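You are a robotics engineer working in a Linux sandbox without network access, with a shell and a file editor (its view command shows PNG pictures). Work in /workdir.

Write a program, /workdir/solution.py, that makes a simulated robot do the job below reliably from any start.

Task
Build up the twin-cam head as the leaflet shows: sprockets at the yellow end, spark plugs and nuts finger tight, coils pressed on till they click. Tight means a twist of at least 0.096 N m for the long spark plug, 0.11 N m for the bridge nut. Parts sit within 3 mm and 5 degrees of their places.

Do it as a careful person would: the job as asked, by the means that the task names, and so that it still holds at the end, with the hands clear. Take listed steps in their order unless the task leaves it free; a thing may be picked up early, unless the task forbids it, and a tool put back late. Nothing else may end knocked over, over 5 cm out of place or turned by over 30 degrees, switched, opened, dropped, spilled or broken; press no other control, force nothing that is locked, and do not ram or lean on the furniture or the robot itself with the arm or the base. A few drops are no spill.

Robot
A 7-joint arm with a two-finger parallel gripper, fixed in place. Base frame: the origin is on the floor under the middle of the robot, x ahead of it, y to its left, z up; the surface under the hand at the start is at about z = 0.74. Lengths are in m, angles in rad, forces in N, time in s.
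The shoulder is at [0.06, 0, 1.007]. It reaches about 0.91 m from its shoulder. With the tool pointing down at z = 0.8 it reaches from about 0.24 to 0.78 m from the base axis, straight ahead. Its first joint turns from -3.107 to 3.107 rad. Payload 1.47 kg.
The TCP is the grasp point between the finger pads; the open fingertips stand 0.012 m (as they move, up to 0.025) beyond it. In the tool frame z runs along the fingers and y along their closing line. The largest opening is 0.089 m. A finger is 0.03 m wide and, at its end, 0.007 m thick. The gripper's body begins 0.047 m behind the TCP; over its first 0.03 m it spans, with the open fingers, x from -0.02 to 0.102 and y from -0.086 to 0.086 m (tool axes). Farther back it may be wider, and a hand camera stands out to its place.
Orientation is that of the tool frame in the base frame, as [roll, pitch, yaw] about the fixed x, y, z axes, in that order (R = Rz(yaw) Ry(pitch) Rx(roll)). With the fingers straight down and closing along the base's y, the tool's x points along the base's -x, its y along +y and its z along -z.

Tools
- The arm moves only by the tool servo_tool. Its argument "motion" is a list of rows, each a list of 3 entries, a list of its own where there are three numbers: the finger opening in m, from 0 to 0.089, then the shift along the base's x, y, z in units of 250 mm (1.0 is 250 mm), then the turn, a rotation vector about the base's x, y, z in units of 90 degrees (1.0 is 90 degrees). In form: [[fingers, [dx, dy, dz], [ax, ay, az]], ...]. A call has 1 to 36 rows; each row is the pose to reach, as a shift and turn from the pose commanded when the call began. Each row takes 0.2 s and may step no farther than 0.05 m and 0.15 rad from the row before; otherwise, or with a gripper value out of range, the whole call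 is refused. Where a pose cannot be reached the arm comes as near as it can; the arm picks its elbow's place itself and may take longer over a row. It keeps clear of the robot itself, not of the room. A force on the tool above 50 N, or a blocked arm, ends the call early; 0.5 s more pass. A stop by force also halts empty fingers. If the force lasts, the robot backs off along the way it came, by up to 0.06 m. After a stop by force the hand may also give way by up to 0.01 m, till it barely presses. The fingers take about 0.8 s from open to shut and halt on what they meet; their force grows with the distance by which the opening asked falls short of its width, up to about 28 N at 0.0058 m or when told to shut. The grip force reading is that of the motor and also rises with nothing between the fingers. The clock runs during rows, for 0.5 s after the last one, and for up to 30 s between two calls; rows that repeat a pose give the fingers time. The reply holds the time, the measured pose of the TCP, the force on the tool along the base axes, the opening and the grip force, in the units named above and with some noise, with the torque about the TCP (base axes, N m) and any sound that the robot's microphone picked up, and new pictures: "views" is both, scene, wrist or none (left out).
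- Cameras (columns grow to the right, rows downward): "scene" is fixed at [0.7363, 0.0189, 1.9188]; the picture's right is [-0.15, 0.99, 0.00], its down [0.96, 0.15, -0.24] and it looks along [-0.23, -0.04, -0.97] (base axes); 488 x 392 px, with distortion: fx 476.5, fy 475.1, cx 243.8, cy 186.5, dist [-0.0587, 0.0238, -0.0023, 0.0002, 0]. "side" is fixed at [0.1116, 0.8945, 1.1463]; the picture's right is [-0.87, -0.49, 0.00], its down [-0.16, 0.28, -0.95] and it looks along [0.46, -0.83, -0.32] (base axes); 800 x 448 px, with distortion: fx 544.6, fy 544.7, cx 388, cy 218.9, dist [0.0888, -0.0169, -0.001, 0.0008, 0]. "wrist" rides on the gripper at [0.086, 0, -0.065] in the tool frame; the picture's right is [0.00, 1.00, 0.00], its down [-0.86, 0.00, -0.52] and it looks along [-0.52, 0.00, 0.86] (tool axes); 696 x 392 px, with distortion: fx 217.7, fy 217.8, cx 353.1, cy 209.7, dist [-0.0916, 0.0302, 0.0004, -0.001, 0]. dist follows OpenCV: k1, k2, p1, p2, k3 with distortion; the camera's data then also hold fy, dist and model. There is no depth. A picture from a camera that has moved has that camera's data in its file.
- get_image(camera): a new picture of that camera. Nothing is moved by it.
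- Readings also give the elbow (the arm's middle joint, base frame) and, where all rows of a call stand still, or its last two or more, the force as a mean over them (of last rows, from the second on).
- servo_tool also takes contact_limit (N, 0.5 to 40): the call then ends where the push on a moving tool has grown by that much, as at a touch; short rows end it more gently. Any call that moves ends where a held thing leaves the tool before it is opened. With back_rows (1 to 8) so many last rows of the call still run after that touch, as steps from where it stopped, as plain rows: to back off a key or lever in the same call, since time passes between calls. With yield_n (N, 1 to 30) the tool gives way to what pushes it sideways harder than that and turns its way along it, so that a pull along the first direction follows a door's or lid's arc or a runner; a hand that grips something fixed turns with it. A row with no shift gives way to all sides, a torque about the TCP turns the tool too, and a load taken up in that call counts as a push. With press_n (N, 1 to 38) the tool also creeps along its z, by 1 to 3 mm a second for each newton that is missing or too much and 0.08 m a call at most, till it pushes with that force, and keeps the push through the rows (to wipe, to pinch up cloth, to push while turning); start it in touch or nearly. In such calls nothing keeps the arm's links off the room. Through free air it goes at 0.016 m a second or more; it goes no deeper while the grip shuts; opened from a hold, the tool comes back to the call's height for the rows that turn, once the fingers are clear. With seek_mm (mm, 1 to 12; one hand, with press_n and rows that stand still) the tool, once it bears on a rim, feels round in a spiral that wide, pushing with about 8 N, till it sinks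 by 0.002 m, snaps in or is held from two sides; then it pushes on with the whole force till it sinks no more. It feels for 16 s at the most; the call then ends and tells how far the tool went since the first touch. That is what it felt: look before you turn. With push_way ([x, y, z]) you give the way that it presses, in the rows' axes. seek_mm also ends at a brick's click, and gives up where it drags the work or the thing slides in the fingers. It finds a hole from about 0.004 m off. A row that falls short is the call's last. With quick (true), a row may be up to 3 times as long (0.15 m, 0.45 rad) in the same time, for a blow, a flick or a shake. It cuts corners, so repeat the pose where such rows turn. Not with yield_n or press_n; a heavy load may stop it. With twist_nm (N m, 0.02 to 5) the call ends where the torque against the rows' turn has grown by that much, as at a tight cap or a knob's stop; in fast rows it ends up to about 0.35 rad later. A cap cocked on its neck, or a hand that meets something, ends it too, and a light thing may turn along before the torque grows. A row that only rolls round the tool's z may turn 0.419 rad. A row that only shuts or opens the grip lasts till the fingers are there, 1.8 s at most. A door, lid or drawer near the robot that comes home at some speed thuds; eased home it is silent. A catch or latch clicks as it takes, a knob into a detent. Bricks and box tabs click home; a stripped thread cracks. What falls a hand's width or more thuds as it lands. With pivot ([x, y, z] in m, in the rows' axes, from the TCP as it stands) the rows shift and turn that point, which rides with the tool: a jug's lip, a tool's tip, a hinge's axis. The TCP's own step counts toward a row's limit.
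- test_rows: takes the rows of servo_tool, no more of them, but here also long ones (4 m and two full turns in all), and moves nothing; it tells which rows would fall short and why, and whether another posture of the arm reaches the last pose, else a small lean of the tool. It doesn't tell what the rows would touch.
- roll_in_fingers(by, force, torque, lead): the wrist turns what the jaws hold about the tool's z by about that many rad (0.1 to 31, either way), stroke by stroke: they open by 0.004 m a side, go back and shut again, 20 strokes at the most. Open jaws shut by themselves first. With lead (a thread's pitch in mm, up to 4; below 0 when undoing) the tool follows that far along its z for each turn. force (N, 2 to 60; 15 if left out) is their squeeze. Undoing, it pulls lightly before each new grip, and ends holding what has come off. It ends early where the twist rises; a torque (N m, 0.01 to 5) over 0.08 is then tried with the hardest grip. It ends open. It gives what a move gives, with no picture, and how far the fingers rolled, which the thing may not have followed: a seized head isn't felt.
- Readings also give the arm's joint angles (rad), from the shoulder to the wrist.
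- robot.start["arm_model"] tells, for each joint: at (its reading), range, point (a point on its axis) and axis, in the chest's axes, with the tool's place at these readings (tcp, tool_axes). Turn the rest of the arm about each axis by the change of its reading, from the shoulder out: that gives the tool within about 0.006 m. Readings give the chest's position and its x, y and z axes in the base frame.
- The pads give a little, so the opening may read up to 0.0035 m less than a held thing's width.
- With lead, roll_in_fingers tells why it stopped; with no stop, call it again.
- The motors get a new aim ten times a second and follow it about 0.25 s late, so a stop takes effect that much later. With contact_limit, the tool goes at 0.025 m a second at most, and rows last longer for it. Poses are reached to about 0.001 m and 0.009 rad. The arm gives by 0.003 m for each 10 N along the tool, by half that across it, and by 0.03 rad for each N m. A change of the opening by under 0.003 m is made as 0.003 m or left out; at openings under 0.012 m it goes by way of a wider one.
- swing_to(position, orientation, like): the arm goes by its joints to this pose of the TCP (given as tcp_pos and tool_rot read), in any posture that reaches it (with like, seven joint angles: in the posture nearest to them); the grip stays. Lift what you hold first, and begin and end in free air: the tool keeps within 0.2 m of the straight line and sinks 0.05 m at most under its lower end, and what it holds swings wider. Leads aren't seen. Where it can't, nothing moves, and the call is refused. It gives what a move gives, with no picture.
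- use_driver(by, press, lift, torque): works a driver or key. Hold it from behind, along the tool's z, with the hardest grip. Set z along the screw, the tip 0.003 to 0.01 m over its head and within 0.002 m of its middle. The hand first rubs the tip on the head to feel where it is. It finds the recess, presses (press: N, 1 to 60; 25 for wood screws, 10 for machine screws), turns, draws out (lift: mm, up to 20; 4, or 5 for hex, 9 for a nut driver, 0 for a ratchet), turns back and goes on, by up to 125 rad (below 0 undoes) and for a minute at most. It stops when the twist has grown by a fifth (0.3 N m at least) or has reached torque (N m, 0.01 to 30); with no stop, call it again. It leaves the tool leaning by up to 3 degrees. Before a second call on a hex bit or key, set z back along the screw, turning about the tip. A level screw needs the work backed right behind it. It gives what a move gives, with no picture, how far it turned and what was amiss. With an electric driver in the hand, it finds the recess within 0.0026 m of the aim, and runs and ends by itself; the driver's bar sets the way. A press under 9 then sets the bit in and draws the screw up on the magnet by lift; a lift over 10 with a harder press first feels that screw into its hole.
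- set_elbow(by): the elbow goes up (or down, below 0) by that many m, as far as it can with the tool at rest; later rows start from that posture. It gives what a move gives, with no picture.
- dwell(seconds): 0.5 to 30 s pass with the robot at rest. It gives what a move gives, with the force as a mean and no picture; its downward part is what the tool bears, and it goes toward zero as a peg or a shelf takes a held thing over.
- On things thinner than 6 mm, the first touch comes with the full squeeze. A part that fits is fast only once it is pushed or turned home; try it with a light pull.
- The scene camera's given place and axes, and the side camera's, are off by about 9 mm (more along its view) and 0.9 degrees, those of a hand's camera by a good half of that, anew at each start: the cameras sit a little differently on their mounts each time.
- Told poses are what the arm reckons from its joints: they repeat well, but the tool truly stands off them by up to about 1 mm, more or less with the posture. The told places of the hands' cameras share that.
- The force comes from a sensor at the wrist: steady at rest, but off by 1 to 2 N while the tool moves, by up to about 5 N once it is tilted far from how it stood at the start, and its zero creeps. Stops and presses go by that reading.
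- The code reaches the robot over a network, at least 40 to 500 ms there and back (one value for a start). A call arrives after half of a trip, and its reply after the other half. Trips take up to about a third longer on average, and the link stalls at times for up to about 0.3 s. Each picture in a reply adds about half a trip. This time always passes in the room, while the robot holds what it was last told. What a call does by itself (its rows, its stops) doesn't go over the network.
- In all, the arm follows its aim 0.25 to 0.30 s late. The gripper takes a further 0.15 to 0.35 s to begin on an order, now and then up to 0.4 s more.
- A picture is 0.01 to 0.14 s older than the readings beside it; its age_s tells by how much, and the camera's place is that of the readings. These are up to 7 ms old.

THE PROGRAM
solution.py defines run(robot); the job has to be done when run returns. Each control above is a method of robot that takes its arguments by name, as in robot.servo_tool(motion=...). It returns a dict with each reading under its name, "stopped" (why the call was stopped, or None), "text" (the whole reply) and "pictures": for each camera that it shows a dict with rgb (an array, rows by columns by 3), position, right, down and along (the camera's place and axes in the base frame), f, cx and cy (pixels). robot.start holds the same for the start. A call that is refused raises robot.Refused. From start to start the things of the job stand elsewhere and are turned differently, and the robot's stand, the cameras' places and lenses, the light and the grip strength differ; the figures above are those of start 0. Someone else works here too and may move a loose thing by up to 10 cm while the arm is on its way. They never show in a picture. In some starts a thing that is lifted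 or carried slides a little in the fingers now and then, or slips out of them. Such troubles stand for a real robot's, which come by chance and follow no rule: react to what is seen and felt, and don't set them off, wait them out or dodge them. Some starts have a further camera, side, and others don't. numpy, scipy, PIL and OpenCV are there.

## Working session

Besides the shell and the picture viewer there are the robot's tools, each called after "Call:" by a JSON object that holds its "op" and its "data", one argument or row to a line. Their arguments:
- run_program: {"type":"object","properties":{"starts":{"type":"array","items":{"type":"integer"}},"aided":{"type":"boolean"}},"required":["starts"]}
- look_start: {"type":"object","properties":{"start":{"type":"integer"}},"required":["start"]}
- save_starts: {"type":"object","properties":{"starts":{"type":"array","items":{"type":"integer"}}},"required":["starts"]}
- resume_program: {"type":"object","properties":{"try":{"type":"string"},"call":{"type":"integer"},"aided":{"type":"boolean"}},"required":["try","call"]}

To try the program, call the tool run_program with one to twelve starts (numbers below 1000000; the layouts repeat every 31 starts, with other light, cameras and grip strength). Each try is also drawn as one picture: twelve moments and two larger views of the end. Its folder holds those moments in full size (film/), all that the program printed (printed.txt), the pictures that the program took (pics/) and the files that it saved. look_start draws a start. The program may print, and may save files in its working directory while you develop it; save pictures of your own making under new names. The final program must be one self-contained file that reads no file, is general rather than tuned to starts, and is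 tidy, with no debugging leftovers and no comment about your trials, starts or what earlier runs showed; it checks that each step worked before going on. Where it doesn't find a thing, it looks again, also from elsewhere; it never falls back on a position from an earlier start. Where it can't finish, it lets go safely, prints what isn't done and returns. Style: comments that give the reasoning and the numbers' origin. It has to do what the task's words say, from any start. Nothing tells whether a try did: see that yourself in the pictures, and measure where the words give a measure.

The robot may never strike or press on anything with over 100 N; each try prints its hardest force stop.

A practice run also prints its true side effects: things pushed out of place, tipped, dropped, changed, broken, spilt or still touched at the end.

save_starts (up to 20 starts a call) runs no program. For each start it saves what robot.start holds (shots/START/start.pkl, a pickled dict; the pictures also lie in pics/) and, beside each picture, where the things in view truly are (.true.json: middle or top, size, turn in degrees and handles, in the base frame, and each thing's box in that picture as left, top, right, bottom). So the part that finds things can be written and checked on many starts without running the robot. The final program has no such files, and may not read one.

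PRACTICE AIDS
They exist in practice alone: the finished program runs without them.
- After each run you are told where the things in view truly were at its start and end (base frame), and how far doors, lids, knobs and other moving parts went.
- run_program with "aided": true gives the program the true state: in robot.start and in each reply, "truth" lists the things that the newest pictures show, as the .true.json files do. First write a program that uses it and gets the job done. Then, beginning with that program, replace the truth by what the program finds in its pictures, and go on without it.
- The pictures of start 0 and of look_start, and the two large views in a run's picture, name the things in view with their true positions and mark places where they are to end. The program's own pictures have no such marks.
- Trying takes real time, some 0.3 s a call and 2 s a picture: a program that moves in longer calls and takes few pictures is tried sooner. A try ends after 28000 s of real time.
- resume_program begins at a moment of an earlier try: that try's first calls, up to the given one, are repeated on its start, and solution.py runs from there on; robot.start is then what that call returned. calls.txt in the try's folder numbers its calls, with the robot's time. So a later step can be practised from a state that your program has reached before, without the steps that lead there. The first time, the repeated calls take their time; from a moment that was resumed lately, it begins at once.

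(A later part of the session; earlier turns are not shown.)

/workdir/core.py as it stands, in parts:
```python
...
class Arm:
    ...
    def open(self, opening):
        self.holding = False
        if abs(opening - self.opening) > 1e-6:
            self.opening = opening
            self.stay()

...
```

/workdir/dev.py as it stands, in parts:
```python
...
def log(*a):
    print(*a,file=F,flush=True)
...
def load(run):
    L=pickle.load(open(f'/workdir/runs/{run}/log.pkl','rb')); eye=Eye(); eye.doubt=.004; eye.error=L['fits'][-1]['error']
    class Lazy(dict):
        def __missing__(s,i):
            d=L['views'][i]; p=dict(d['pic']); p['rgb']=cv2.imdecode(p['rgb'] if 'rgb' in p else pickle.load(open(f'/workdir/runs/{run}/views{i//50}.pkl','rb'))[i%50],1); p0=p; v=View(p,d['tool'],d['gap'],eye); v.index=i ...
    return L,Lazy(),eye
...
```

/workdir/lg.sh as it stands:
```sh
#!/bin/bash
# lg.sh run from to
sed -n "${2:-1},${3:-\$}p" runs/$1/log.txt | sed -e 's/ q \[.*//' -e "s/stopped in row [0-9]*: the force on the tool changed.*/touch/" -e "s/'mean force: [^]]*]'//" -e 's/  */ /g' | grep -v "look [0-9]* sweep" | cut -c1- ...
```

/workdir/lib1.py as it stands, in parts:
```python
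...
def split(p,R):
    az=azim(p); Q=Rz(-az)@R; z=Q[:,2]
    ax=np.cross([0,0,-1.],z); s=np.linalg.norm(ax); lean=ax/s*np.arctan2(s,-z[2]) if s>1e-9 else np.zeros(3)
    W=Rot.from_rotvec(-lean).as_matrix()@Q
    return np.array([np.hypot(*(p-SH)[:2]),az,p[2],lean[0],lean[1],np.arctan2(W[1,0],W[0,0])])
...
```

```bash
cd /workdir && python3 - <<'E'
import pickle,numpy as np
L=pickle.load(open('runs/027_start36/log.pkl','rb'))
print(L.keys())
prev=None
for i,v in enumerate(L['views']):
    t=v['truth'] or []
    ex=[x for x in t if 'exhaust' in x['name']]
    tp=[x for x in t if x['name'].startswith('tappet') and abs((x.get('middle') or x.get('top'))[0]-0.475)<0.006 and abs((x.get('middle') or x.get('top'))[1]-0.022)<0.006]
    s=(str([(x.get('middle'),x['tilt'],x.get('turn')) for x in ex]),str([(x.get('middle'),x['tilt']) for x in tp]))
    if s!=prev and i>75: print(i,*s)
    prev=s
print(ex)
E
```

```text
dict_keys(['views', 'fits', 'states'])
123 [(None, 6, None)] []
130 [(None, 1, None)] []
131 [(None, 0, None)] []
164 [(None, 12, None)] []
[{'name': 'exhaust camshaft', 'centre': [0.565, -0.01, 0.847], 'size': [0.229, 0.071, 0.071], 'yaw': -90.0, 'tilt': 12, 'foot_top_z': [0.805, 0.89]}]
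```

View /workdir/runs/027_start36/film.png

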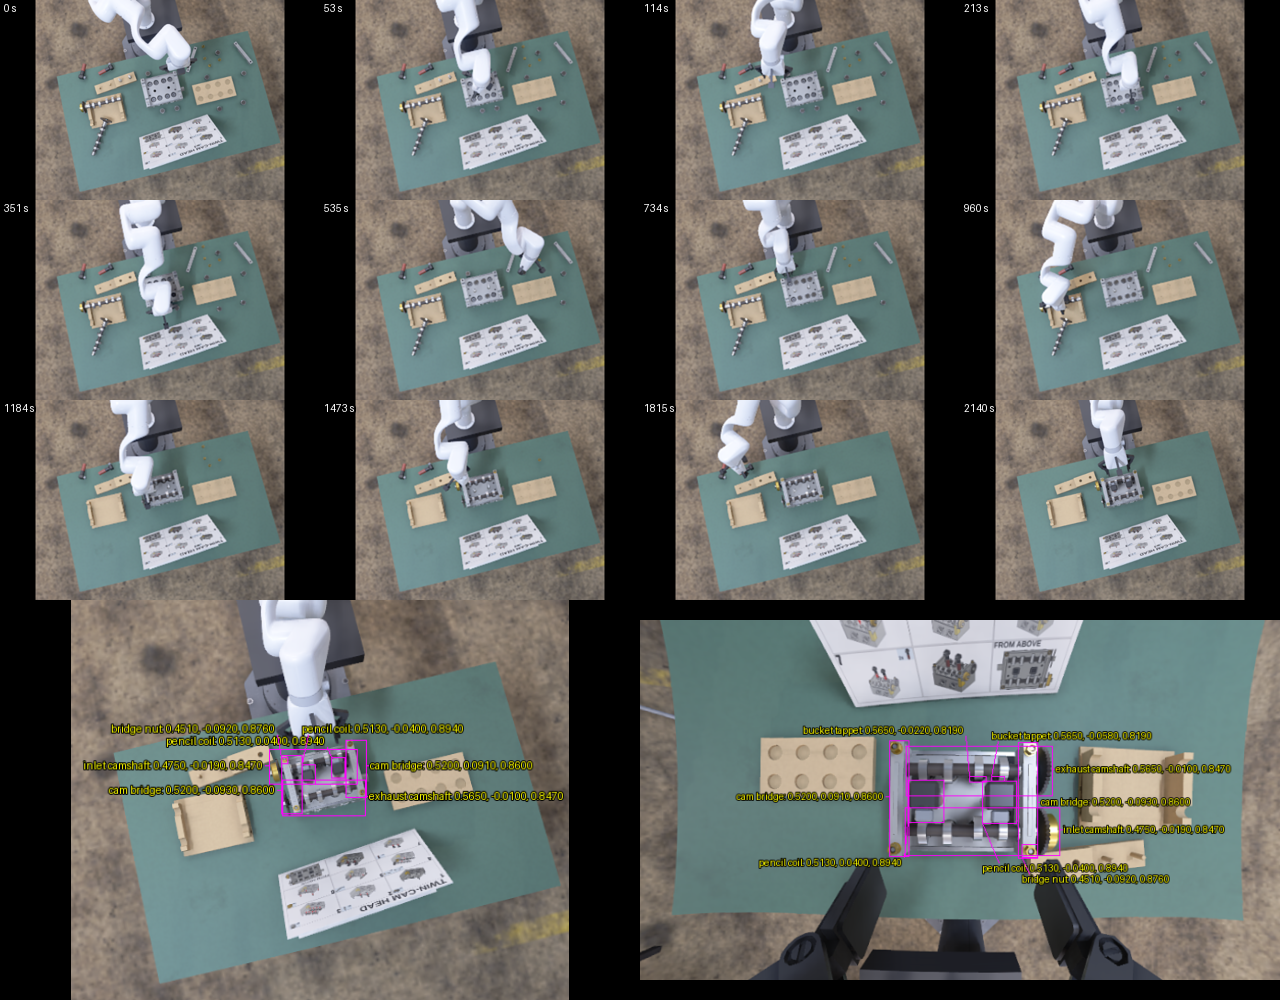

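```bash
cd /workdir && python3 - <<'E'
import pickle,numpy as np
L=pickle.load(open('runs/027_start36/log.pkl','rb'))
prev=None
for i,v in enumerate(L['views']):
    t=v['truth'] or []
    tp=[x for x in t if 'tappet' in x['name'] and abs(x['centre'][0]-0.475)<0.006 and abs(x['centre'][1]-0.022)<0.006]
    s=str([(x['centre'],x['tilt']) for x in tp])
    if s!=prev and i>100: print(i,s)
    prev=s
E
grep -n "\[16[0-7]\]\|look 16[0-7]" runs/027_start36/log.txt | cut -c1-120; cat dev.py | head -120
```

```text
516:  look 160 locate 1599 [0.3877 0.3537 0.8271] q [ 0.78  0.14  0.06  2.63  0.07 -0.18 -0.06]
517:  fit 302 locate nut [160] [0.417  0.3817 0.7469] d [ 0.7 -0.8 -0.1] [0. 0. 0.] share 0.96
519:  look 161 take 1604 [0.4174 0.3821 0.8305] q [ 0.87  0.35 -0.05  2.    0.03  0.79  0.02]
520:  fit 303 take nut [161] [0.4165 0.3822 0.7469] d [-0.5  0.5 -0. ] [0. 0. 0.] share 0.78
523:  look 162 take 1614 [0.4166 0.3822 0.7848] q [ 0.86  0.44 -0.04  2.02  0.03  0.69  0.02]
524:  look 163 carry 1623 [ 0.5882 -0.0923  0.9211] q [ 0.04  0.26 -0.24  1.85  0.08  1.03 -1.28]
563:  look 164 look_over 1787 [ 0.4347 -0.0008  0.9607] q [-0.15 -0.68  0.18  2.86  0.24  0.42 -0.18]
564:  fit 305 look_over head [164] [ 0.5199 -0.0004  0.8208] d [-0.2  0.  -0.1] [0. 0. 0.] share 0.85
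567:  look 165 locate 1794 [ 0.2924 -0.2653  0.8341] q [-0.91 -0.27  0.05  3.07 -0.04 -0.21  0.04]
568:  look 166 locate 1800 [ 0.3008 -0.261   0.8277] q [-0.71 -0.02  0.34  2.72  1.8  -0.37 -0.04]
569:  look 167 locate 1811 [ 0.327  -0.2675  0.8314] q [-0.98 -0.13  0.3   2.68 -0.65  0.51  0.58]
"""development harness: logs views and fits"""
import sys,pickle,time,traceback,resource
sys.path.insert(0,'/workdir')
import numpy as np, core, cv2
from core import *
np.set_printoptions(precision=4,suppress=True,linewidth=170)
LOG=dict(views=[],fits=[]); F=None
def log(*a):
    print(*a,file=F,flush=True)
def caller():
    f=sys._getframe(2)
    while f.f_code.co_name in('look','move','g','look_at','<listcomp>','travel','look_round'): f=f.f_back
    return f.f_code.co_name
def kindname(kind):
    n=[n for n,v in vars(core).items() if v is kind]
    return n[0] if n else 'F_'+[n for n,v in vars(core).items() if v is kind.part][0]
def kind_of(name): return FALLEN[getattr(core,name[2:])] if name[:2]=='F_' else getattr(core,name)
def install(robot):
    global F
    F=open('log.txt','w')
    look0=Arm.view
    def look(self):
        v=look0(self); v.index=len(LOG['views']); p=dict(self.reply['pictures']['wrist']); p['rgb']=cv2.imencode('.png',p['rgb'])[1]
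        LOG['views'].append(dict(pic=p,tool=v.tool,gap=v.gap,truth=self.reply.get('truth'),time=self.reply['time'],q=self.reply['joint angles'],who=caller(),error=self.eye.error.copy()))
        log('  look',v.index,caller(),round(self.reply['time']),v.tool[:3,3],'q',np.round(self.reply['joint angles'],2)); return v
    Arm.view=look
    fit0=core.fit
    def fit(kind,T,views,loose=None,axes=None,obstacles=(),**k):
        k.update(loose=loose,axes=axes,obstacles=obstacles)
        T2,share=fit0(kind,T,views,**k); f=sys._getframe(1)
        while f.f_code.co_name in('matched','<genexpr>','<listcomp>','g'): f=f.f_back
        who=f.f_code.co_name
        LOG['fits'].append(dict(kind=kindname(kind),T0=T.copy(),T=T2.copy(),views=[v.index for v in views],share=share,who=who,k={a:b for a,b in k.items() if a!='carried'},error=views[0].eye.error.copy()))
        if who not in('take_stock','examine','check_grip') or who=='examine' and share>.4 and kind.part not in(INLET,EXHAUST): log('  fit',len(LOG['fits'])-1,who,kind.name,[v.index for v in views],T2[:3,3],'d',np.round((T2-T)[:3,3]*1000,1),np.round(spin(T,T2)/DEG,1),'share',round(share,2))
        return T2,share
    core.fit=fit
    note0=Arm.note
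    def note(self,r):
        if r['stopped'] or 'out of reach' in r['text'] or 'heard' in r['text']:
            log('  stop',sys._getframe(3).f_code.co_name,round(r['time']),r['tcp_pos'],'F',r['wrist_force'],'g',r['finger_gap'],r['stopped'],extra(r))
        elif sys._getframe(3).f_code.co_name=='screw': log('   stroke',round(r['time']),r['tcp_pos'],'F',r['wrist_force'],'T',r['ft_torque'],'g',r['finger_gap'],'q7',r['joint angles'][6])
        return note0(self,r)
    Arm.note=note
    sw=robot.swing_to
    def swing_to(**k):
        try: return sw(**k)
        except robot.Refused as e: log('  REFUSED',e,np.round(k['position'],3),np.round(k.get('like',0),2)); raise
    robot.swing_to=swing_to
def extra(o):
    return [l[:200] for l in o['text'].split('\n') if l.split(':')[0] not in ('time','tcp_pos','tool_rot','wrist_force','ft_torque','finger_gap','grasp_force','joint angles','elbow','chest position','chest axes',"joints allow a turn about the tool's z of") and not (o['stopped'] and o['stopped'] in l)]
def save():
    pics=[v['pic'].pop('rgb') for v in LOG['views']]
    for i in range(0,len(pics),50): pickle.dump(pics[i:i+50],open(f'views{i//50}.pkl','wb'))
    pickle.dump(LOG,open('log.pkl','wb'))
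def load(run):
    L=pickle.load(open(f'/workdir/runs/{run}/log.pkl','rb')); eye=Eye(); eye.doubt=.004; eye.error=L['fits'][-1]['error']
    class Lazy(dict):
        def __missing__(s,i):
            d=L['views'][i]; p=dict(d['pic']); p['rgb']=cv2.imdecode(p['rgb'] if 'rgb' in p else pickle.load(open(f'/workdir/runs/{run}/views{i//50}.pkl','rb'))[i%50],1); p0=p; v=View(p,d['tool'],d['gap'],eye); v.index=i; v.truth=d['truth']; v.pic=p0; s[i]=v; return v
    return L,Lazy(),eye
def offline(run,views=range(10)):
    L,V,eye=load(run)
    class FakeArm: pass
    a=FakeArm(); a.eye=eye; a.gap=.089; a.tool=V[0].tool; b=Builder(a)
    T=[f for f in L['fits'] if f['who']=='calibrate'][-1]['T']; b.table=T[2,3]-.08
    b.head=Thing(HEAD,b.yellow_end_first(T,[V[i] for i in range(10)]))
    if views: b.take_stock([V[i] for i in views])
    return b,L,V
def show(th): return f"{kindname(th.kind)} {np.round(th.pose[:3,3],4)} z{np.round(th.pose[:3,2],2)} x{np.round(th.pose[:3,0],2)}"+(f' seat {SEATS.index(th.seat)}' if th.seat else '')
def trace(cls,*names):
    for n in names:
        def wrapit(f,n=n):
            def g(self,*a,**k):
                t=time.time(); arm=getattr(self,'arm',self); lab=''
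                if a and isinstance(a[0],Seat): lab=f'{SEATS.index(a[0])} {a[0].part.name}'
                if a and isinstance(a[0],Thing): lab=show(a[0])
                if n=='search': lab=a[0].name+' '+(show(a[1]) if len(a)>1 else '')
                if n=='put_down': lab=f'{np.round(a[0][:3,3],3)} z{np.round(a[0][:3,2],2)}'
                if n=='take': T=a[0].pose@a[1].tool; lab+=f' hand{np.round(T[:3,2],2)} twist {twist(T)/DEG:.0f} mounts {a[1].mounts}'
                if n in('fill','take','free_hand','put_down','search','examine'): log('>>',n,lab,round(arm.reply['time']))
                if n=='check_grip': before=self.grip; nf=len(LOG['fits'])
                try: r=f(self,*a,**k)
                except (Trouble,Missing) as e:
                    if not getattr(e,'shown',0): log('!! TROUBLE',n,e,round(arm.reply['time'])); e.shown=1
                    raise
                except Exception: log(traceback.format_exc()); raise
                if n=='take_stock':
                    for th in self.things: log('   ',th.kind.name,th.pose[:3,3],round(heading(th.pose@inv(th.kind.stance))/DEG))
                if n=='check_grip' and len(LOG['fits'])>nf:
                    fs=LOG['fits'][nf:]; D=self.grip.tool@inv(before.tool)
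                    log('   grip',fs[0]['views'],'kept',round(fs[0]['share'],2),'best',round(max(x['share'] for x in fs[1:]),2),'gap',arm.gap,'' if self.grip is before else f'CHANGED {np.round(D[:3,3]*1000,1)} {np.round(spin(pose(),D)/DEG,1)}')
                if n=='examine': log('   found',show(a[0]),round(a[0].share,2))
                if n=='calibrate': log('eye',arm.eye.error,'table',round(self.table,4),'head',self.head.pose[:3,3],round(heading(self.head.pose)/DEG,2))
                if n in('shut','insert','screw','stay') and (n!='stay' or 'press_n' in k): log('  ',n,k or '',arm.tool[:3,3],'gap',arm.gap,'F',arm.reply['wrist_force'],'T',arm.reply['ft_torque'],round(a[0].rolled,2) if n=='screw' else '',extra(arm.reply))
                if n=='fill': log('   real',round(time.time()-t),'rss',resource.getrusage(0).ru_maxrss//1024); LOG.setdefault('states',[]).append([(kindname(t.kind),t.pose.copy(),t.seat and SEATS.index(t.seat)) for t in self.things])
                return r
            return g
        setattr(cls,n,wrapit(getattr(cls,n)))
def main(robot,job=None):
    install(robot); trace(Builder,'fill','bring','finish','take','free_hand','put_down','take_stock','calibrate','insert','screw','search','examine','check_grip'); trace(Arm,'shut','stay')
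    try: (job or core.run)(robot)
    except Exception: log(traceback.format_exc()); raise
    finally: save()
```

```bash
cd /workdir && sed -n 514,565p runs/027_start36/log.txt | cut -c1-190; python3 - <<'E'
import pickle,numpy as np,glob
for r in sorted(glob.glob('/workdir/runs/02[2-7]*/log.pkl')):
    L=pickle.load(open(r,'rb'))
    out=[]
    for nm in('inlet','exhaust'):
        prev=None;s=[]
        for i,v in enumerate(L['views']):
            for x in v['truth'] or []:
                if nm in x['name'] and abs(x['centre'][2]-0.847)<0.002 and abs(x['yaw']+90)<30 and x['tilt']!=prev: s.append((i,x['tilt'])); prev=x['tilt']
        out.append(s)
    print(r.split('/')[3],out)
L=pickle.load(open('/workdir/runs/027_start36/log.pkl','rb'))
for i,v in enumerate(L['views']):
    tp=[x for x in v['truth'] or [] if 'tappet' in x['name'] and abs(x['centre'][0]-0.475)<0.006 and abs(x['centre'][1]-0.022)<0.006]
    if tp: print(i,tp[0]['centre'],tp[0]['tilt'],end='; ')
E
```

```text
   real 284 rss 456
>> fill 17 nut 1590
  look 160 locate 1599 [0.3877 0.3537 0.8271] q [ 0.78  0.14  0.06  2.63  0.07 -0.18 -0.06]
  fit 302 locate nut [160] [0.417  0.3817 0.7469] d [ 0.7 -0.8 -0.1] [0. 0. 0.] share 0.96
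>> take NUT [0.417  0.3817 0.7469] z[0. 0. 1.] x[1. 0. 0.] hand[ 0. -0. -1.] twist 2 mounts True 1599
  look 161 take 1604 [0.4174 0.3821 0.8305] q [ 0.87  0.35 -0.05  2.    0.03  0.79  0.02]
  fit 303 take nut [161] [0.4165 0.3822 0.7469] d [-0.5  0.5 -0. ] [0. 0. 0.] share 0.78
  fit 304 take nut [160, 161] [0.4167 0.3819 0.7468] d [-0.3  0.2 -0.1] [0. 0. 0.] share 0.78
   shut  [0.4168 0.3827 0.7705] gap 0.0131 F [0.0, 0.2, -0.6] T [-0.03, 0.01, 0.01]  ['mean force: [0.07, 0.09, -0.62]']
  look 162 take 1614 [0.4166 0.3822 0.7848] q [ 0.86  0.44 -0.04  2.02  0.03  0.69  0.02]
  look 163 carry 1623 [ 0.5882 -0.0923  0.9211] q [ 0.04  0.26 -0.24  1.85  0.08  1.03 -1.28]
  stop feel 1626 [0.5887, -0.0924, 0.9076] F [-0.2, 0.1, -0.2] g 0.0128 stopped in row 5: the force on the tool changed by as much as was asked; the commanded pose now lies on the row's line
   insert  [ 0.5885 -0.0921  0.9072] gap 0.0203 F [0.0, 0.1, -0.8] T [-0.02, 0.01, 0.0]  ['mean force: [0.26, 0.32, -0.62]']
   stroke 1636 [0.5924, -0.0905, 0.9055] F [2.4, 1.3, -0.7] T [-0.06, 0.01, 0.01] g 0.0128 q7 2.34
   stroke 1639 [0.5915, -0.0908, 0.9047] F [0.4, 0.3, -0.8] T [-0.04, 0.01, 0.0] g 0.0128 q7 2.328
   stroke 1643 [0.5924, -0.0906, 0.905] F [1.8, 1.7, -0.8] T [-0.02, -0.03, -0.02] g 0.0128 q7 2.339
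   stroke 1646 [0.5916, -0.0908, 0.9047] F [-0.7, 1.4, -0.5] T [-0.02, 0.01, -0.02] g 0.0128 q7 2.325
   stroke 1650 [0.5924, -0.0903, 0.9047] F [3.1, 0.6, -0.7] T [-0.03, 0.01, 0.01] g 0.0128 q7 2.339
   stroke 1654 [0.592, -0.0904, 0.9044] F [2.6, 0.6, -0.9] T [-0.05, 0.01, -0.01] g 0.0128 q7 2.332
   stroke 1657 [0.592, -0.0905, 0.9046] F [1.4, 1.9, -0.8] T [-0.04, -0.02, 0.0] g 0.0128 q7 2.34
   stroke 1661 [0.5919, -0.0905, 0.9045] F [0.9, 0.0, -0.4] T [-0.07, 0.0, -0.02] g 0.0128 q7 2.332
   stroke 1664 [0.5918, -0.0906, 0.9037] F [0.7, -0.1, -0.9] T [-0.04, 0.01, -0.02] g 0.0128 q7 2.342
   stroke 1668 [0.5918, -0.0907, 0.9028] F [0.7, 0.1, -0.8] T [-0.03, -0.01, -0.01] g 0.0128 q7 2.327
   stroke 1672 [0.5922, -0.0906, 0.904] F [3.1, 0.0, -0.8] T [-0.05, 0.0, 0.02] g 0.0131 q7 2.339
   stroke 1676 [0.592, -0.0907, 0.9045] F [2.0, 1.4, -0.9] T [-0.04, -0.01, -0.01] g 0.0128 q7 2.328
   stroke 1680 [0.5922, -0.0907, 0.9042] F [1.7, 1.2, -1.0] T [-0.02, -0.02, -0.02] g 0.0128 q7 2.337
   stroke 1683 [0.5921, -0.0907, 0.9036] F [2.9, 0.7, -1.1] T [-0.06, 0.02, 0.01] g 0.0128 q7 2.335
   stroke 1686 [0.5923, -0.0906, 0.9039] F [2.8, 0.5, -1.0] T [-0.06, -0.05, 0.02] g 0.0128 q7 2.34
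   stroke 1691 [0.5916, -0.0905, 0.9032] F [-0.6, 0.8, 1.4] T [-0.05, 0.03, -0.02] g 0.0128 q7 2.328
   stroke 1694 [0.592, -0.0908, 0.9023] F [1.4, 1.7, -1.0] T [-0.07, 0.02, -0.02] g 0.0128 q7 2.335
   stroke 1698 [0.592, -0.0908, 0.9023] F [2.0, 1.5, -1.1] T [-0.06, -0.02, -0.01] g 0.0128 q7 2.334
   stroke 1701 [0.5921, -0.0907, 0.902] F [1.3, 1.8, -0.9] T [-0.03, 0.02, -0.02] g 0.0128 q7 2.34
   stroke 1705 [0.5916, -0.0907, 0.9012] F [1.2, 0.0, -1.1] T [-0.09, 0.02, -0.02] g 0.0128 q7 2.351
   stroke 1708 [0.5923, -0.0904, 0.9015] F [2.7, 0.7, -0.9] T [-0.06, -0.01, 0.0] g 0.0128 q7 2.34
   stroke 1712 [0.5923, -0.0904, 0.901] F [1.9, 1.8, -0.9] T [-0.07, 0.02, -0.02] g 0.0128 q7 2.346
   stroke 1716 [0.5915, -0.0907, 0.9008] F [1.9, 0.6, -1.1] T [-0.09, 0.02, 0.01] g 0.0128 q7 2.334
   stroke 1719 [0.5916, -0.0907, 0.9007] F [2.5, 1.2, -0.9] T [-0.07, 0.02, -0.01] g 0.0128 q7 2.346
   stroke 1723 [0.5918, -0.0906, 0.9008] F [3.8, 0.1, -0.9] T [-0.05, 0.04, 0.02] g 0.0128 q7 2.335
   stroke 1727 [0.5925, -0.0905, 0.9005] F [2.5, 1.2, -1.1] T [-0.06, -0.01, -0.02] g 0.0128 q7 2.337
   stroke 1730 [0.5921, -0.0905, 0.8998] F [0.9, 0.1, -1.0] T [-0.06, 0.04, -0.02] g 0.0128 q7 2.349
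   stroke 1734 [0.5922, -0.0905, 0.9] F [2.4, 1.2, -0.9] T [-0.06, 0.01, -0.02] g 0.0128 q7 2.339
   stroke 1737 [0.5922, -0.0904, 0.8999] F [2.0, 1.5, -0.9] T [-0.04, 0.0, -0.02] g 0.0128 q7 2.344
   stroke 1741 [0.5924, -0.0903, 0.8997] F [2.1, 1.4, -0.9] T [-0.1, -0.01, -0.02] g 0.0128 q7 2.339
   stroke 1744 [0.5923, -0.0904, 0.8994] F [1.8, 1.5, -0.9] T [-0.07, -0.01, -0.02] g 0.0128 q7 2.346
   stroke 1748 [0.5881, -0.0922, 0.8992] F [0.3, 0.3, -0.9] T [-0.05, 0.05, 0.0] g 0.0203 q7 -1.686
   stroke 1756 [0.5883, -0.0918, 0.9] F [0.1, 0.2, -0.8] T [-0.03, 0.03, 0.0] g 0.0211 q7 -1.958
   stroke 1765 [0.5878, -0.0922, 0.9011] F [0.0, 0.3, -0.9] T [-0.05, 0.01, 0.01] g 0.0211 q7 -1.958
  stop g 1778 [0.5889, -0.0926, 0.9008] F [0.0, 0.3, -1.0] g 0.0208 the twist at the wrist rose to the torque asked for ['mean force: [0.1, 0.27, -0.98]', 'fingers rolled: 0.698', 'strokes: 
   screw  [ 0.5889 -0.0926  0.9008] gap 0.0208 F [0.0, 0.3, -1.0] T [-0.05, 0.01, 0.0] 37.53 ['mean force: [0.1, 0.27, -0.98]', 'fingers rolled: 0.698', 'strokes: 2']
  look 164 look_over 1787 [ 0.4347 -0.0008  0.9607] q [-0.15 -0.68  0.18  2.86  0.24  0.42 -0.18]
  fit 305 look_over head [164] [ 0.5199 -0.0004  0.8208] d [-0.2  0.  -0.1] [0. 0. 0.] share 0.85
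   real 502 rss 456
023_start10 [[(96, 0)], [(104, 0)]]
023_start11 [[(99, 0)], []]
023_start12 [[(96, 0)], [(104, 0)]]
023_start3 [[(110, 0)], [(118, 0)]]
023_start4 [[(96, 0)], [(104, 0), (144, 2), (164, 1)]]
023_start6 [[(89, 0)], [(97, 0)]]
024_start11 [[(82, 0)], [(97, 0)]]
024_start13 [[(99, 0)], [(107, 0)]]
024_start14 [[(96, 0)], [(111, 0)]]
024_start15 [[(125, 0)], [(133, 0)]]
024_start16 [[(107, 0)], [(122, 0)]]
024_start17 [[(92, 0)], []]
024_start18 [[(101, 0)], []]
024_start19 [[(103, 0)], [(111, 0)]]
025_start1 [[(96, 0)], [(111, 0)]]
025_start17 [[(82, 0)], [(103, 0)]]
025_start18 [[], []]
025_start20 [[(82, 0)], [(97, 1), (109, 0)]]
026_start18 [[(111, 0)], [(119, 0)]]
026_start20 [[(212, 0), (299, 2), (325, 0)], [(227, 0)]]
026_start35 [[(107, 0), (177, 29), (206, 28)], [(115, 0)]]
026_start42 [[(175, 0)], [(190, 0)]]
026_start49 [[(89, 0)], [(97, 0)]]
026_start51 [[(85, 0)], [(100, 0)]]
027_start31 [[(113, 0)], [(121, 4), (133, 3), (139, 2), (144, 1), (149, 0)]]
027_start32 [[(106, 0)], [(121, 0)]]
027_start33 [[(225, 0)], [(233, 0)]]
027_start34 [[(110, 0)], [(118, 0)]]
027_start36 [[(116, 0)], [(131, 0), (164, 12)]]
027_start37 [[(109, 0)], [(117, 0)]]
027_start38 [[(96, 0)], [(111, 0)]]
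027_start42 [[(93, 0)], [(108, 0)]]
41 [0.475, 0.022, 0.843] 0; 42 [0.475, 0.022, 0.819] 0; 43 [0.475, 0.022, 0.819] 0; 44 [0.475, 0.022, 0.819] 0; 45 [0.475, 0.022, 0.819] 0; 46 [0.475, 0.022, 0.819] 0; 47 [0.475, 0.022, 0.819] 0; 48 [0.475, 0.022, 0.819] 0; 49 [0.475, 0.022, 0.819] 0; 50 [0.475, 0.022, 0.819] 0; 51 [0.475, 0.022, 0.819] 0; 52 [0.475, 0.022, 0.819] 0; 53 [0.475, 0.022, 0.819] 0; 54 [0.475, 0.022, 0.819] 0; 55 [0.475, 0.022, 0.819] 0; 56 [0.475, 0.022, 0.819] 0; 57 [0.475, 0.022, 0.819] 0; 58 [0.475, 0.022, 0.819] 0; 59 [0.475, 0.022, 0.819] 0; 60 [0.475, 0.022, 0.819] 0; 61 [0.475, 0.022, 0.819] 0; 62 [0.475, 0.022, 0.819] 0; 63 [0.475, 0.022, 0.819] 0; 64 [0.475, 0.022, 0.819] 0; 65 [0.475, 0.022, 0.819] 0; 66 [0.475, 0.022, 0.819] 0; 67 [0.475, 0.022, 0.819] 0; 68 [0.475, 0.022, 0.819] 0; 69 [0.475, 0.022, 0.819] 0; 70 [0.475, 0.022, 0.819] 0; 71 [0.475, 0.022, 0.819] 0; 72 [0.475, 0.022, 0.819] 0; 73 [0.475, 0.022, 0.819] 0; 74 [0.475, 0.022, 0.819] 0; 75 [0.475, 0.022, 0.819] 0; 76 [0.475, 0.022, 0.819] 0; 77 [0.475, 0.022, 0.819] 0; 78 [0.475, 0.022, 0.819] 0; 79 [0.475, 0.022, 0.819] 0; 80 [0.475, 0.022, 0.819] 0; 81 [0.475, 0.022, 0.819] 0; 82 [0.475, 0.022, 0.819] 0; 83 [0.475, 0.022, 0.819] 0; 84 [0.475, 0.022, 0.819] 0; 85 [0.475, 0.022, 0.819] 0; 86 [0.475, 0.022, 0.819] 0; 87 [0.475, 0.022, 0.819] 0; 88 [0.475, 0.022, 0.819] 0; 89 [0.475, 0.022, 0.819] 0; 90 [0.475, 0.022, 0.819] 0; 91 [0.475, 0.022, 0.819] 0; 92 [0.475, 0.022, 0.819] 0; 93 [0.475, 0.022, 0.819] 0; 94 [0.475, 0.022, 0.819] 0; 95 [0.475, 0.022, 0.819] 0; 96 [0.475, 0.022, 0.819] 0; 97 [0.475, 0.022, 0.819] 0; 98 [0.475, 0.022, 0.819] 0; 99 [0.475, 0.022, 0.819] 0; 100 [0.475, 0.022, 0.819] 0; 101 [0.475, 0.022, 0.819] 0; 102 [0.475, 0.022, 0.819] 0; 103 [0.475, 0.022, 0.819]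 0; 104 [0.475, 0.022, 0.819] 0; 105 [0.475, 0.022, 0.819] 0; 106 [0.475, 0.022, 0.819] 0; 107 [0.475, 0.022, 0.819] 0; 108 [0.475, 0.022, 0.819] 0; 109 [0.475, 0.022, 0.819] 0; 110 [0.475, 0.022, 0.819] 0; 111 [0.475, 0.022, 0.819] 0; 112 [0.475, 0.022, 0.819] 0; 113 [0.475, 0.022, 0.819] 0; 114 [0.475, 0.022, 0.819] 0; 115 [0.475, 0.022, 0.819] 0; 116 [0.475, 0.022, 0.819] 0; 117 [0.475, 0.022, 0.819] 0; 118 [0.475, 0.022, 0.819] 0; 119 [0.475, 0.022, 0.819] 0; 120 [0.475, 0.022, 0.819] 0; 121 [0.475, 0.022, 0.819] 0; 122 [0.475, 0.022, 0.819] 0; 123 [0.475, 0.022, 0.819] 0; 124 [0.475, 0.022, 0.819] 0; 125 [0.475, 0.022, 0.819] 0; 126 [0.475, 0.022, 0.819] 0; 127 [0.475, 0.022, 0.819] 0; 128 [0.475, 0.022, 0.819] 0; 129 [0.475, 0.022, 0.819] 0; 130 [0.475, 0.022, 0.819] 0; 131 [0.475, 0.022, 0.819] 0; 132 [0.475, 0.022, 0.819] 0; 133 [0.475, 0.022, 0.819] 0; 134 [0.475, 0.022, 0.819] 0; 135 [0.475, 0.022, 0.819] 0; 136 [0.475, 0.022, 0.819] 0; 137 [0.475, 0.022, 0.819] 0; 138 [0.475, 0.022, 0.819] 0; 139 [0.475, 0.022, 0.819] 0; 140 [0.475, 0.022, 0.819] 0; 141 [0.475, 0.022, 0.819] 0; 142 [0.475, 0.022, 0.819] 0; 143 [0.475, 0.022, 0.819] 0; 144 [0.475, 0.022, 0.819] 0; 145 [0.475, 0.022, 0.819] 0; 146 [0.475, 0.022, 0.819] 0; 147 [0.475, 0.022, 0.819] 0; 148 [0.475, 0.022, 0.819] 0; 149 [0.475, 0.022, 0.819] 0; 150 [0.475, 0.022, 0.819] 0; 151 [0.475, 0.022, 0.819] 0; 152 [0.475, 0.022, 0.819] 0; 153 [0.475, 0.022, 0.819] 0; 154 [0.475, 0.022, 0.819] 0; 155 [0.475, 0.022, 0.819] 0; 156 [0.475, 0.022, 0.819] 0; 157 [0.475, 0.022, 0.819] 0; 158 [0.475, 0.022, 0.819] 0; 159 [0.475, 0.022, 0.819] 0; 160 [0.475, 0.022, 0.819] 0; 161 [0.475, 0.022, 0.819] 0; 162 [0.475, 0.022, 0.819] 0; 163 [0.475, 0.022, 0.819] 0; 164 [0.475, 0.022, 0.819] 0; 165 [0.475, 0.022, 0.819] 0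; 166 [0.475, 0.022, 0.819] 0; 167 [0.475, 0.022, 0.819] 0; 168 [0.475, 0.022, 0.819] 0; 169 [0.475, 0.022, 0.819] 0; 170 [0.475, 0.022, 0.819] 0; 171 [0.475, 0.022, 0.819] 0; 172 [0.475, 0.022, 0.819] 0; 173 [0.475, 0.022, 0.819] 0; 174 [0.475, 0.022, 0.819] 0; 175 [0.475, 0.022, 0.819] 0; 176 [0.475, 0.022, 0.819] 0; 177 [0.475, 0.022, 0.819] 0; 178 [0.475, 0.022, 0.819] 0; 179 [0.475, 0.022, 0.819] 0; 180 [0.475, 0.022, 0.819] 0; 181 [0.475, 0.022, 0.819] 0; 182 [0.475, 0.022, 0.819] 0; 183 [0.475, 0.022, 0.819] 0; 184 [0.475, 0.022, 0.819] 0; 185 [0.475, 0.022, 0.819] 0; 186 [0.475, 0.022, 0.819] 0; 187 [0.475, 0.022, 0.819] 0; 188 [0.475, 0.022, 0.819] 0; 189 [0.475, 0.022, 0.819] 0; 190 [0.475, 0.022, 0.819] 0; 191 [0.475, 0.022, 0.819] 0; 192 [0.475, 0.022, 0.819] 0; 193 [0.475, 0.022, 0.819] 0; 194 [0.475, 0.022, 0.819] 0; 195 [0.475, 0.022, 0.819] 0; 196 [0.475, 0.022, 0.819] 0; 197 [0.475, 0.022, 0.819] 0; 198 [0.475, 0.022, 0.819] 0; 199 [0.475, 0.022, 0.819] 0; 200 [0.475, 0.022, 0.819] 0; 201 [0.475, 0.022, 0.819] 0; 202 [0.475, 0.022, 0.819] 0; 203 [0.475, 0.022, 0.819] 0; 204 [0.475, 0.022, 0.819] 0; 
```

```bash
cd /workdir && cat d1.py | head -30; grep -n "look 17[5-7] " runs/026_start35/log.txt | cut -c1-100; awk '/look 176 /,/look 177 /' runs/026_start35/log.txt | cut -c1-150; grep "^eye" runs/026_start35/log.txt runs/027_start36/log.txt
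```

```text
from dev import *
import collections
def state(run,k=-1):
    b,L,V=offline(run)
    b.things=[Thing(kind_of(n),T,None if s is None else SEATS[s]) for n,T,s in L['states'][k]]
    return b,L,V
if __name__=='__main__':
  for run,part,si in (('022_start4',BRIDGE,13),('022_start6',TAPPET,9)):
    b,L,V=state(run)
    print(run,'head',b.head.pose[:3,3],heading(b.head.pose)/DEG)
    for t in b.things:
        if not t.seat: print('  ',show(t))
    th=b.loose(part)[0]
    G=grips_for(th)
    c=collections.Counter()
    for g in G:
        T=th.pose@g.tool
        r=(in_reach(T),in_reach(raised(T,40)),in_reach(T@shift(z=-60)))
        gap=b.room(T,g.width+g.spare,b.obstacles(th)+th.solids,60)[0] if all(r) else None
        c[r]+=1
        if all(r): print('   hand',np.round(T[:3,2],2),'twist',round(twist(T)/DEG),'mounts',g.mounts,'gap',round(gap*1000,1),'cost',round(g.cost,2))
    print(c)
621:  look 175 examine 1796 [0.4367 0.0115 0.832 ] q [-0.2  -0.16  0.34  2.72 -0.88  0.45  0.74]
622:  look 176 examine 1801 [0.4145 0.0022 0.8246] q [-0.41 -0.24  0.4   2.83 -1.73  0.2   3.06]
629:  look 177 take 1816 [ 0.4652 -0.0486  0.8241] q [-0.43  0.28  0.06  2.17  0.55  1.13 -2.5 ]
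  look 176 examine 1801 [0.4145 0.0022 0.8246] q [-0.41 -0.24  0.4   2.83 -1.73  0.2   3.06]
  fit 353 examine coil [173, 174, 175, 176] [ 0.4587 -0.0199  0.7548] d [ 0.3 -1.4 -0.8] [0.2 0.1 1.7] share 0.88
  fit 354 examine coil [173, 174, 175, 176] [ 0.4585 -0.0201  0.7552] d [ 0.1 -1.7 -0.4] [-9.8 -1.9  2. ] share 0.45
  fit 355 examine coil [173, 174, 175, 176] [ 0.4587 -0.0198  0.7548] d [ 0.3 -1.9 -2.2] [-2.8 -0.5  1.7] share 0.89
  fit 357 examine coil [173, 174, 175, 176] [ 0.4587 -0.0199  0.7549] d [-0.7  1.  -4.2] [-2.7 -0.6  0.2] share 0.89
   found F_COIL [ 0.4587 -0.0199  0.7549] z[ 0.21 -0.98  0.05] x[0.96 0.22 0.17] 0.89
>> take F_COIL [ 0.4587 -0.0199  0.7549] z[ 0.21 -0.98  0.05] x[0.96 0.22 0.17] hand[-0.12  0.56 -0.82] twist -107 mounts True 1801
  look 177 take 1816 [ 0.4652 -0.0486  0.8241] q [-0.43  0.28  0.06  2.17  0.55  1.13 -2.5 ]
runs/026_start35/log.txt:eye [-0.0029  0.0028  0.0066 -0.0039  0.0075 -0.0059] table 0.741 head [0.6196 0.0504 0.821 ] -90.12
runs/027_start36/log.txt:eye [ 0.0019 -0.0026 -0.0023 -0.0059  0.0046 -0.0073] table 0.7409 head [ 0.5201 -0.0005  0.8209] -90.03
```

```bash
cd /workdir && python3 - <<'E'
import pickle
L=pickle.load(open('/workdir/runs/026_start35/log.pkl','rb'))
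for i in range(140,len(L['views'])):
    v=L['views'][i]
    print(i,v['who'],[(x['tilt']) for x in v['truth'] if 'inlet' in x['name']],end=' | ')
E
./lg.sh 026_start35 596 650
```

```text
140 examine [0] | 141 examine [0] | 142 take [0] | 143 take [0] | 144 carry [0] | 145 look_over [0] | 146 confirm [0] | 147 locate [0] | 148 take [0] | 149 take [0] | 150 carry [0] | 151 look_over [0] | 152 locate [0] | 153 take [0] | 154 take [0] | 155 carry [0] | 156 look_over [0] | 157 locate [0] | 158 take [0] | 159 take [0] | 160 carry [0] | 161 look_over [0] | 162 locate [0] | 163 take [0] | 164 take [0] | 165 carry [0] | 166 look_over [0] | 167 locate [0] | 168 locate [0] | 169 locate [0] | 170 take [0] | 171 take [0] | 172 carry [0] | 173 locate [0] | 174 examine [0] | 175 examine [0] | 176 examine [0] | 177 take [29] | 178 take [29] | 179 carry [29] | 180 line_up [29] | 181 line_up [29] | 182 line_up [29] | 183 line_up [29] | 184 line_up [29] | 185 line_up [29] | 186 line_up [29] | 187 line_up [29] | 188 look_over [29] | 189 locate [29] | 190 locate [29] | 191 locate [29] | 192 take [29] | 193 take [29] | 194 carry [29] | 195 locate [29] | 196 examine [29] | 197 examine [29] | 198 examine [29] | 199 take [29] | 200 take [29] | 201 carry [29] | 202 line_up [29] | 203 line_up [29] | 204 line_up [29] | 205 line_up [29] | 206 line_up [28] | 207 line_up [28] | 208 look_over [28] |  stroke 1695 [0.6887, -0.0419, 0.9006] F [-0.2, -0.1, 0.0] T [0.04, -0.02, 0.0] g 0.0212 q7 -1.805
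 stroke 1703 [0.6886, -0.0423, 0.9008] F [0.1, -0.3, 0.0] T [0.06, 0.02, 0.0] g 0.0212 q7 -1.778
 stroke 1711 [0.6892, -0.0421, 0.9007] F [-0.1, 0.0, -0.1] T [0.01, 0.0, 0.0] g 0.0212 q7 -1.763
 stop g 1723 [0.6884, -0.0427, 0.9007] F [-0.2, -0.1, 0.2] g 0.0212 the twist at the wrist rose to the torque asked for [, 'fingers rolled: 0.349', 'strokes: 2']
 screw [ 0.6884 -0.0427 0.9007] gap 0.0212 F [-0.2, -0.1, 0.2] T [0.03, -0.02, 0.0] 38.29 [, 'fingers rolled: 0.349', 'strokes: 2']
 look 166 look_over 1730 [0.5797 0.0467 0.9607]
 fit 336 look_over head [166] [0.6196 0.0501 0.821 ] d [-0. -0.3 -0.1] [ 0. 0. -0.1] share 0.9
 real 465 rss 389
>> fill 18 coil 1730
 look 167 locate 1737 [ 0.3982 -0.219 0.835 ]
 look 168 locate 1740 [ 0.4364 -0.221 0.8355]
 look 169 locate 1749 [ 0.4049 -0.2015 0.8228]
 fit 337 locate coil [167, 168, 169] [ 0.4318 -0.2414 0.7546] d [-0.5 -0.1 -0.5] [-1.4 -0.2 0.1] share 0.89
>> take COIL [ 0.4318 -0.2414 0.7546] z[ 0.15 -0.99 0.06] x[0.97 0.16 0.17] hand[ 0.01 -0.06 -1. ] twist 48 mounts False 1749
 look 170 take 1760 [ 0.4309 -0.2416 0.836 ]
 fit 338 take coil [170] [ 0.4323 -0.2428 0.7556] d [ 0.4 -1.3 1. ] [1.6 0.3 0.3] share 0.88
 fit 339 take coil [167, 168, 169, 170] [ 0.4318 -0.2413 0.7544] d [ 0. 0.2 -0.1] [0.5 0.1 0.1] share 0.88
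 shut [ 0.4329 -0.2452 0.7754] gap 0.022 F [0.0, 0.0, -0.1] T [0.03, 0.01, 0.0] []
 look 171 take 1770 [ 0.4315 -0.2445 0.7932]
 grip [171] kept 0.94 best 0.94 gap 0.022 
>> put_down [ 0.459 -0.021 0.759] z[ 0.21 -0.98 -0. ] 1770
 look 172 carry 1775 [ 0.4612 -0.0254 0.7917]
 look 173 locate 1785 [ 0.4193 -0.0187 0.8393]
>> examine F_COIL [ 0.4595 -0.0209 0.7591] z[ 0.21 -0.98 -0. ] x[0.96 0.2 0.17] 1785
 look 174 examine 1788 [ 0.4369 -0.0456 0.8331]
 look 175 examine 1796 [0.4367 0.0115 0.832 ]
 look 176 examine 1801 [0.4145 0.0022 0.8246]
 fit 353 examine coil [173, 174, 175, 176] [ 0.4587 -0.0199 0.7548] d [ 0.3 -1.4 -0.8] [0.2 0.1 1.7] share 0.88
 fit 354 examine coil [173, 174, 175, 176] [ 0.4585 -0.0201 0.7552] d [ 0.1 -1.7 -0.4] [-9.8 -1.9 2. ] share 0.45
 fit 355 examine coil [173, 174, 175, 176] [ 0.4587 -0.0198 0.7548] d [ 0.3 -1.9 -2.2] [-2.8 -0.5 1.7] share 0.89
 fit 357 examine coil [173, 174, 175, 176] [ 0.4587 -0.0199 0.7549] d [-0.7 1. -4.2] [-2.7 -0.6 0.2] share 0.89
 found F_COIL [ 0.4587 -0.0199 0.7549] z[ 0.21 -0.98 0.05] x[0.96 0.22 0.17] 0.89
>> take F_COIL [ 0.4587 -0.0199 0.7549] z[ 0.21 -0.98 0.05] x[0.96 0.22 0.17] hand[-0.12 0.56 -0.82] twist -107 mounts True 1801
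 look 177 take 1816 [ 0.4652 -0.0486 0.8241]
 fit 358 take coil [177] [ 0.4588 -0.0199 0.7546] d [ 0.1 0. -0.3] [2.7 0.6 0.2] share 0.94
 fit 359 take coil [173, 174, 175, 176, 177] [ 0.4587 -0.0198 0.7548] d [-0. 0.2 -0.1] [0.1 0. 0. ] share 0.88
 shut [ 0.4573 -0.0145 0.7752] gap 0.022 F [-0.4, 0.2, 0.3] T [-0.04, -0.03, -0.01] []
 look 178 take 1824 [ 0.458 -0.0134 0.7929]
 grip [178] kept 0.93 best 0.96 gap 0.022 
 look 179 carry 1832 [0.6176 0.111 0.9434]
 grip [179] kept 0.81 best 0.81 gap 0.022 
 stop feel 1838 [0.6181, 0.1114, 0.8905] F [0.2, 1.0, -0.5] g 0.022 touch
 insert [0.618 0.1114 0.8905] gap 0.0335 F [0.3, 0.8, -0.7] T [-0.14, 0.02, -0.05] []
 look 180 line_up 1851 [0.5588 0.1026 0.9772]
 look 181 line_up 1858 [0.556 0.0913 0.975 ]
 fit 386 line_up coil [180, 181] [0.6192 0.0899 0.8964] d [-0.7 -0.9 0.9] [-0.6 -0.1 -0. ] share 0.61
 fit 387 adopt coil [180, 181] [0.6192 0.0897 0.8968] d [ 0. -0.2 0.4] [ 0.3 0.2 -0.6] share 0.72
 fit 388 adopt coil [180, 181] [0.6193 0.0897 0.8967] d [ 0. -0. -0.1] [0. 0.1 0.2] share 0.72
 look 182 line_up 1891 [0.559 0.102 0.9772]
 look 183 line_up 1898 [0.5556 0.0924 0.9752]
 fit 389 line_up coil [182, 183] [0.6195 0.0895 0.8954] d [-0.1 -0.8 0. ] [ 0.5 0.3 -0. ] share 0.69
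 fit 390 adopt coil [182, 183] [0.6195 0.0895 0.8953] d [ 0. 0. -0.1] [-0. -0.1 2.3] share 0.74
 fit 391 adopt coil [182, 183] [0.6195 0.0895 0.8953] d [-0. -0. 0.] [ 0. 0. -0.2] share 0.72
 look 184 line_up 1924 [0.5595 0.1024 0.9775]
 look 185 line_up 1931 [0.5545 0.0915 0.9747]
```

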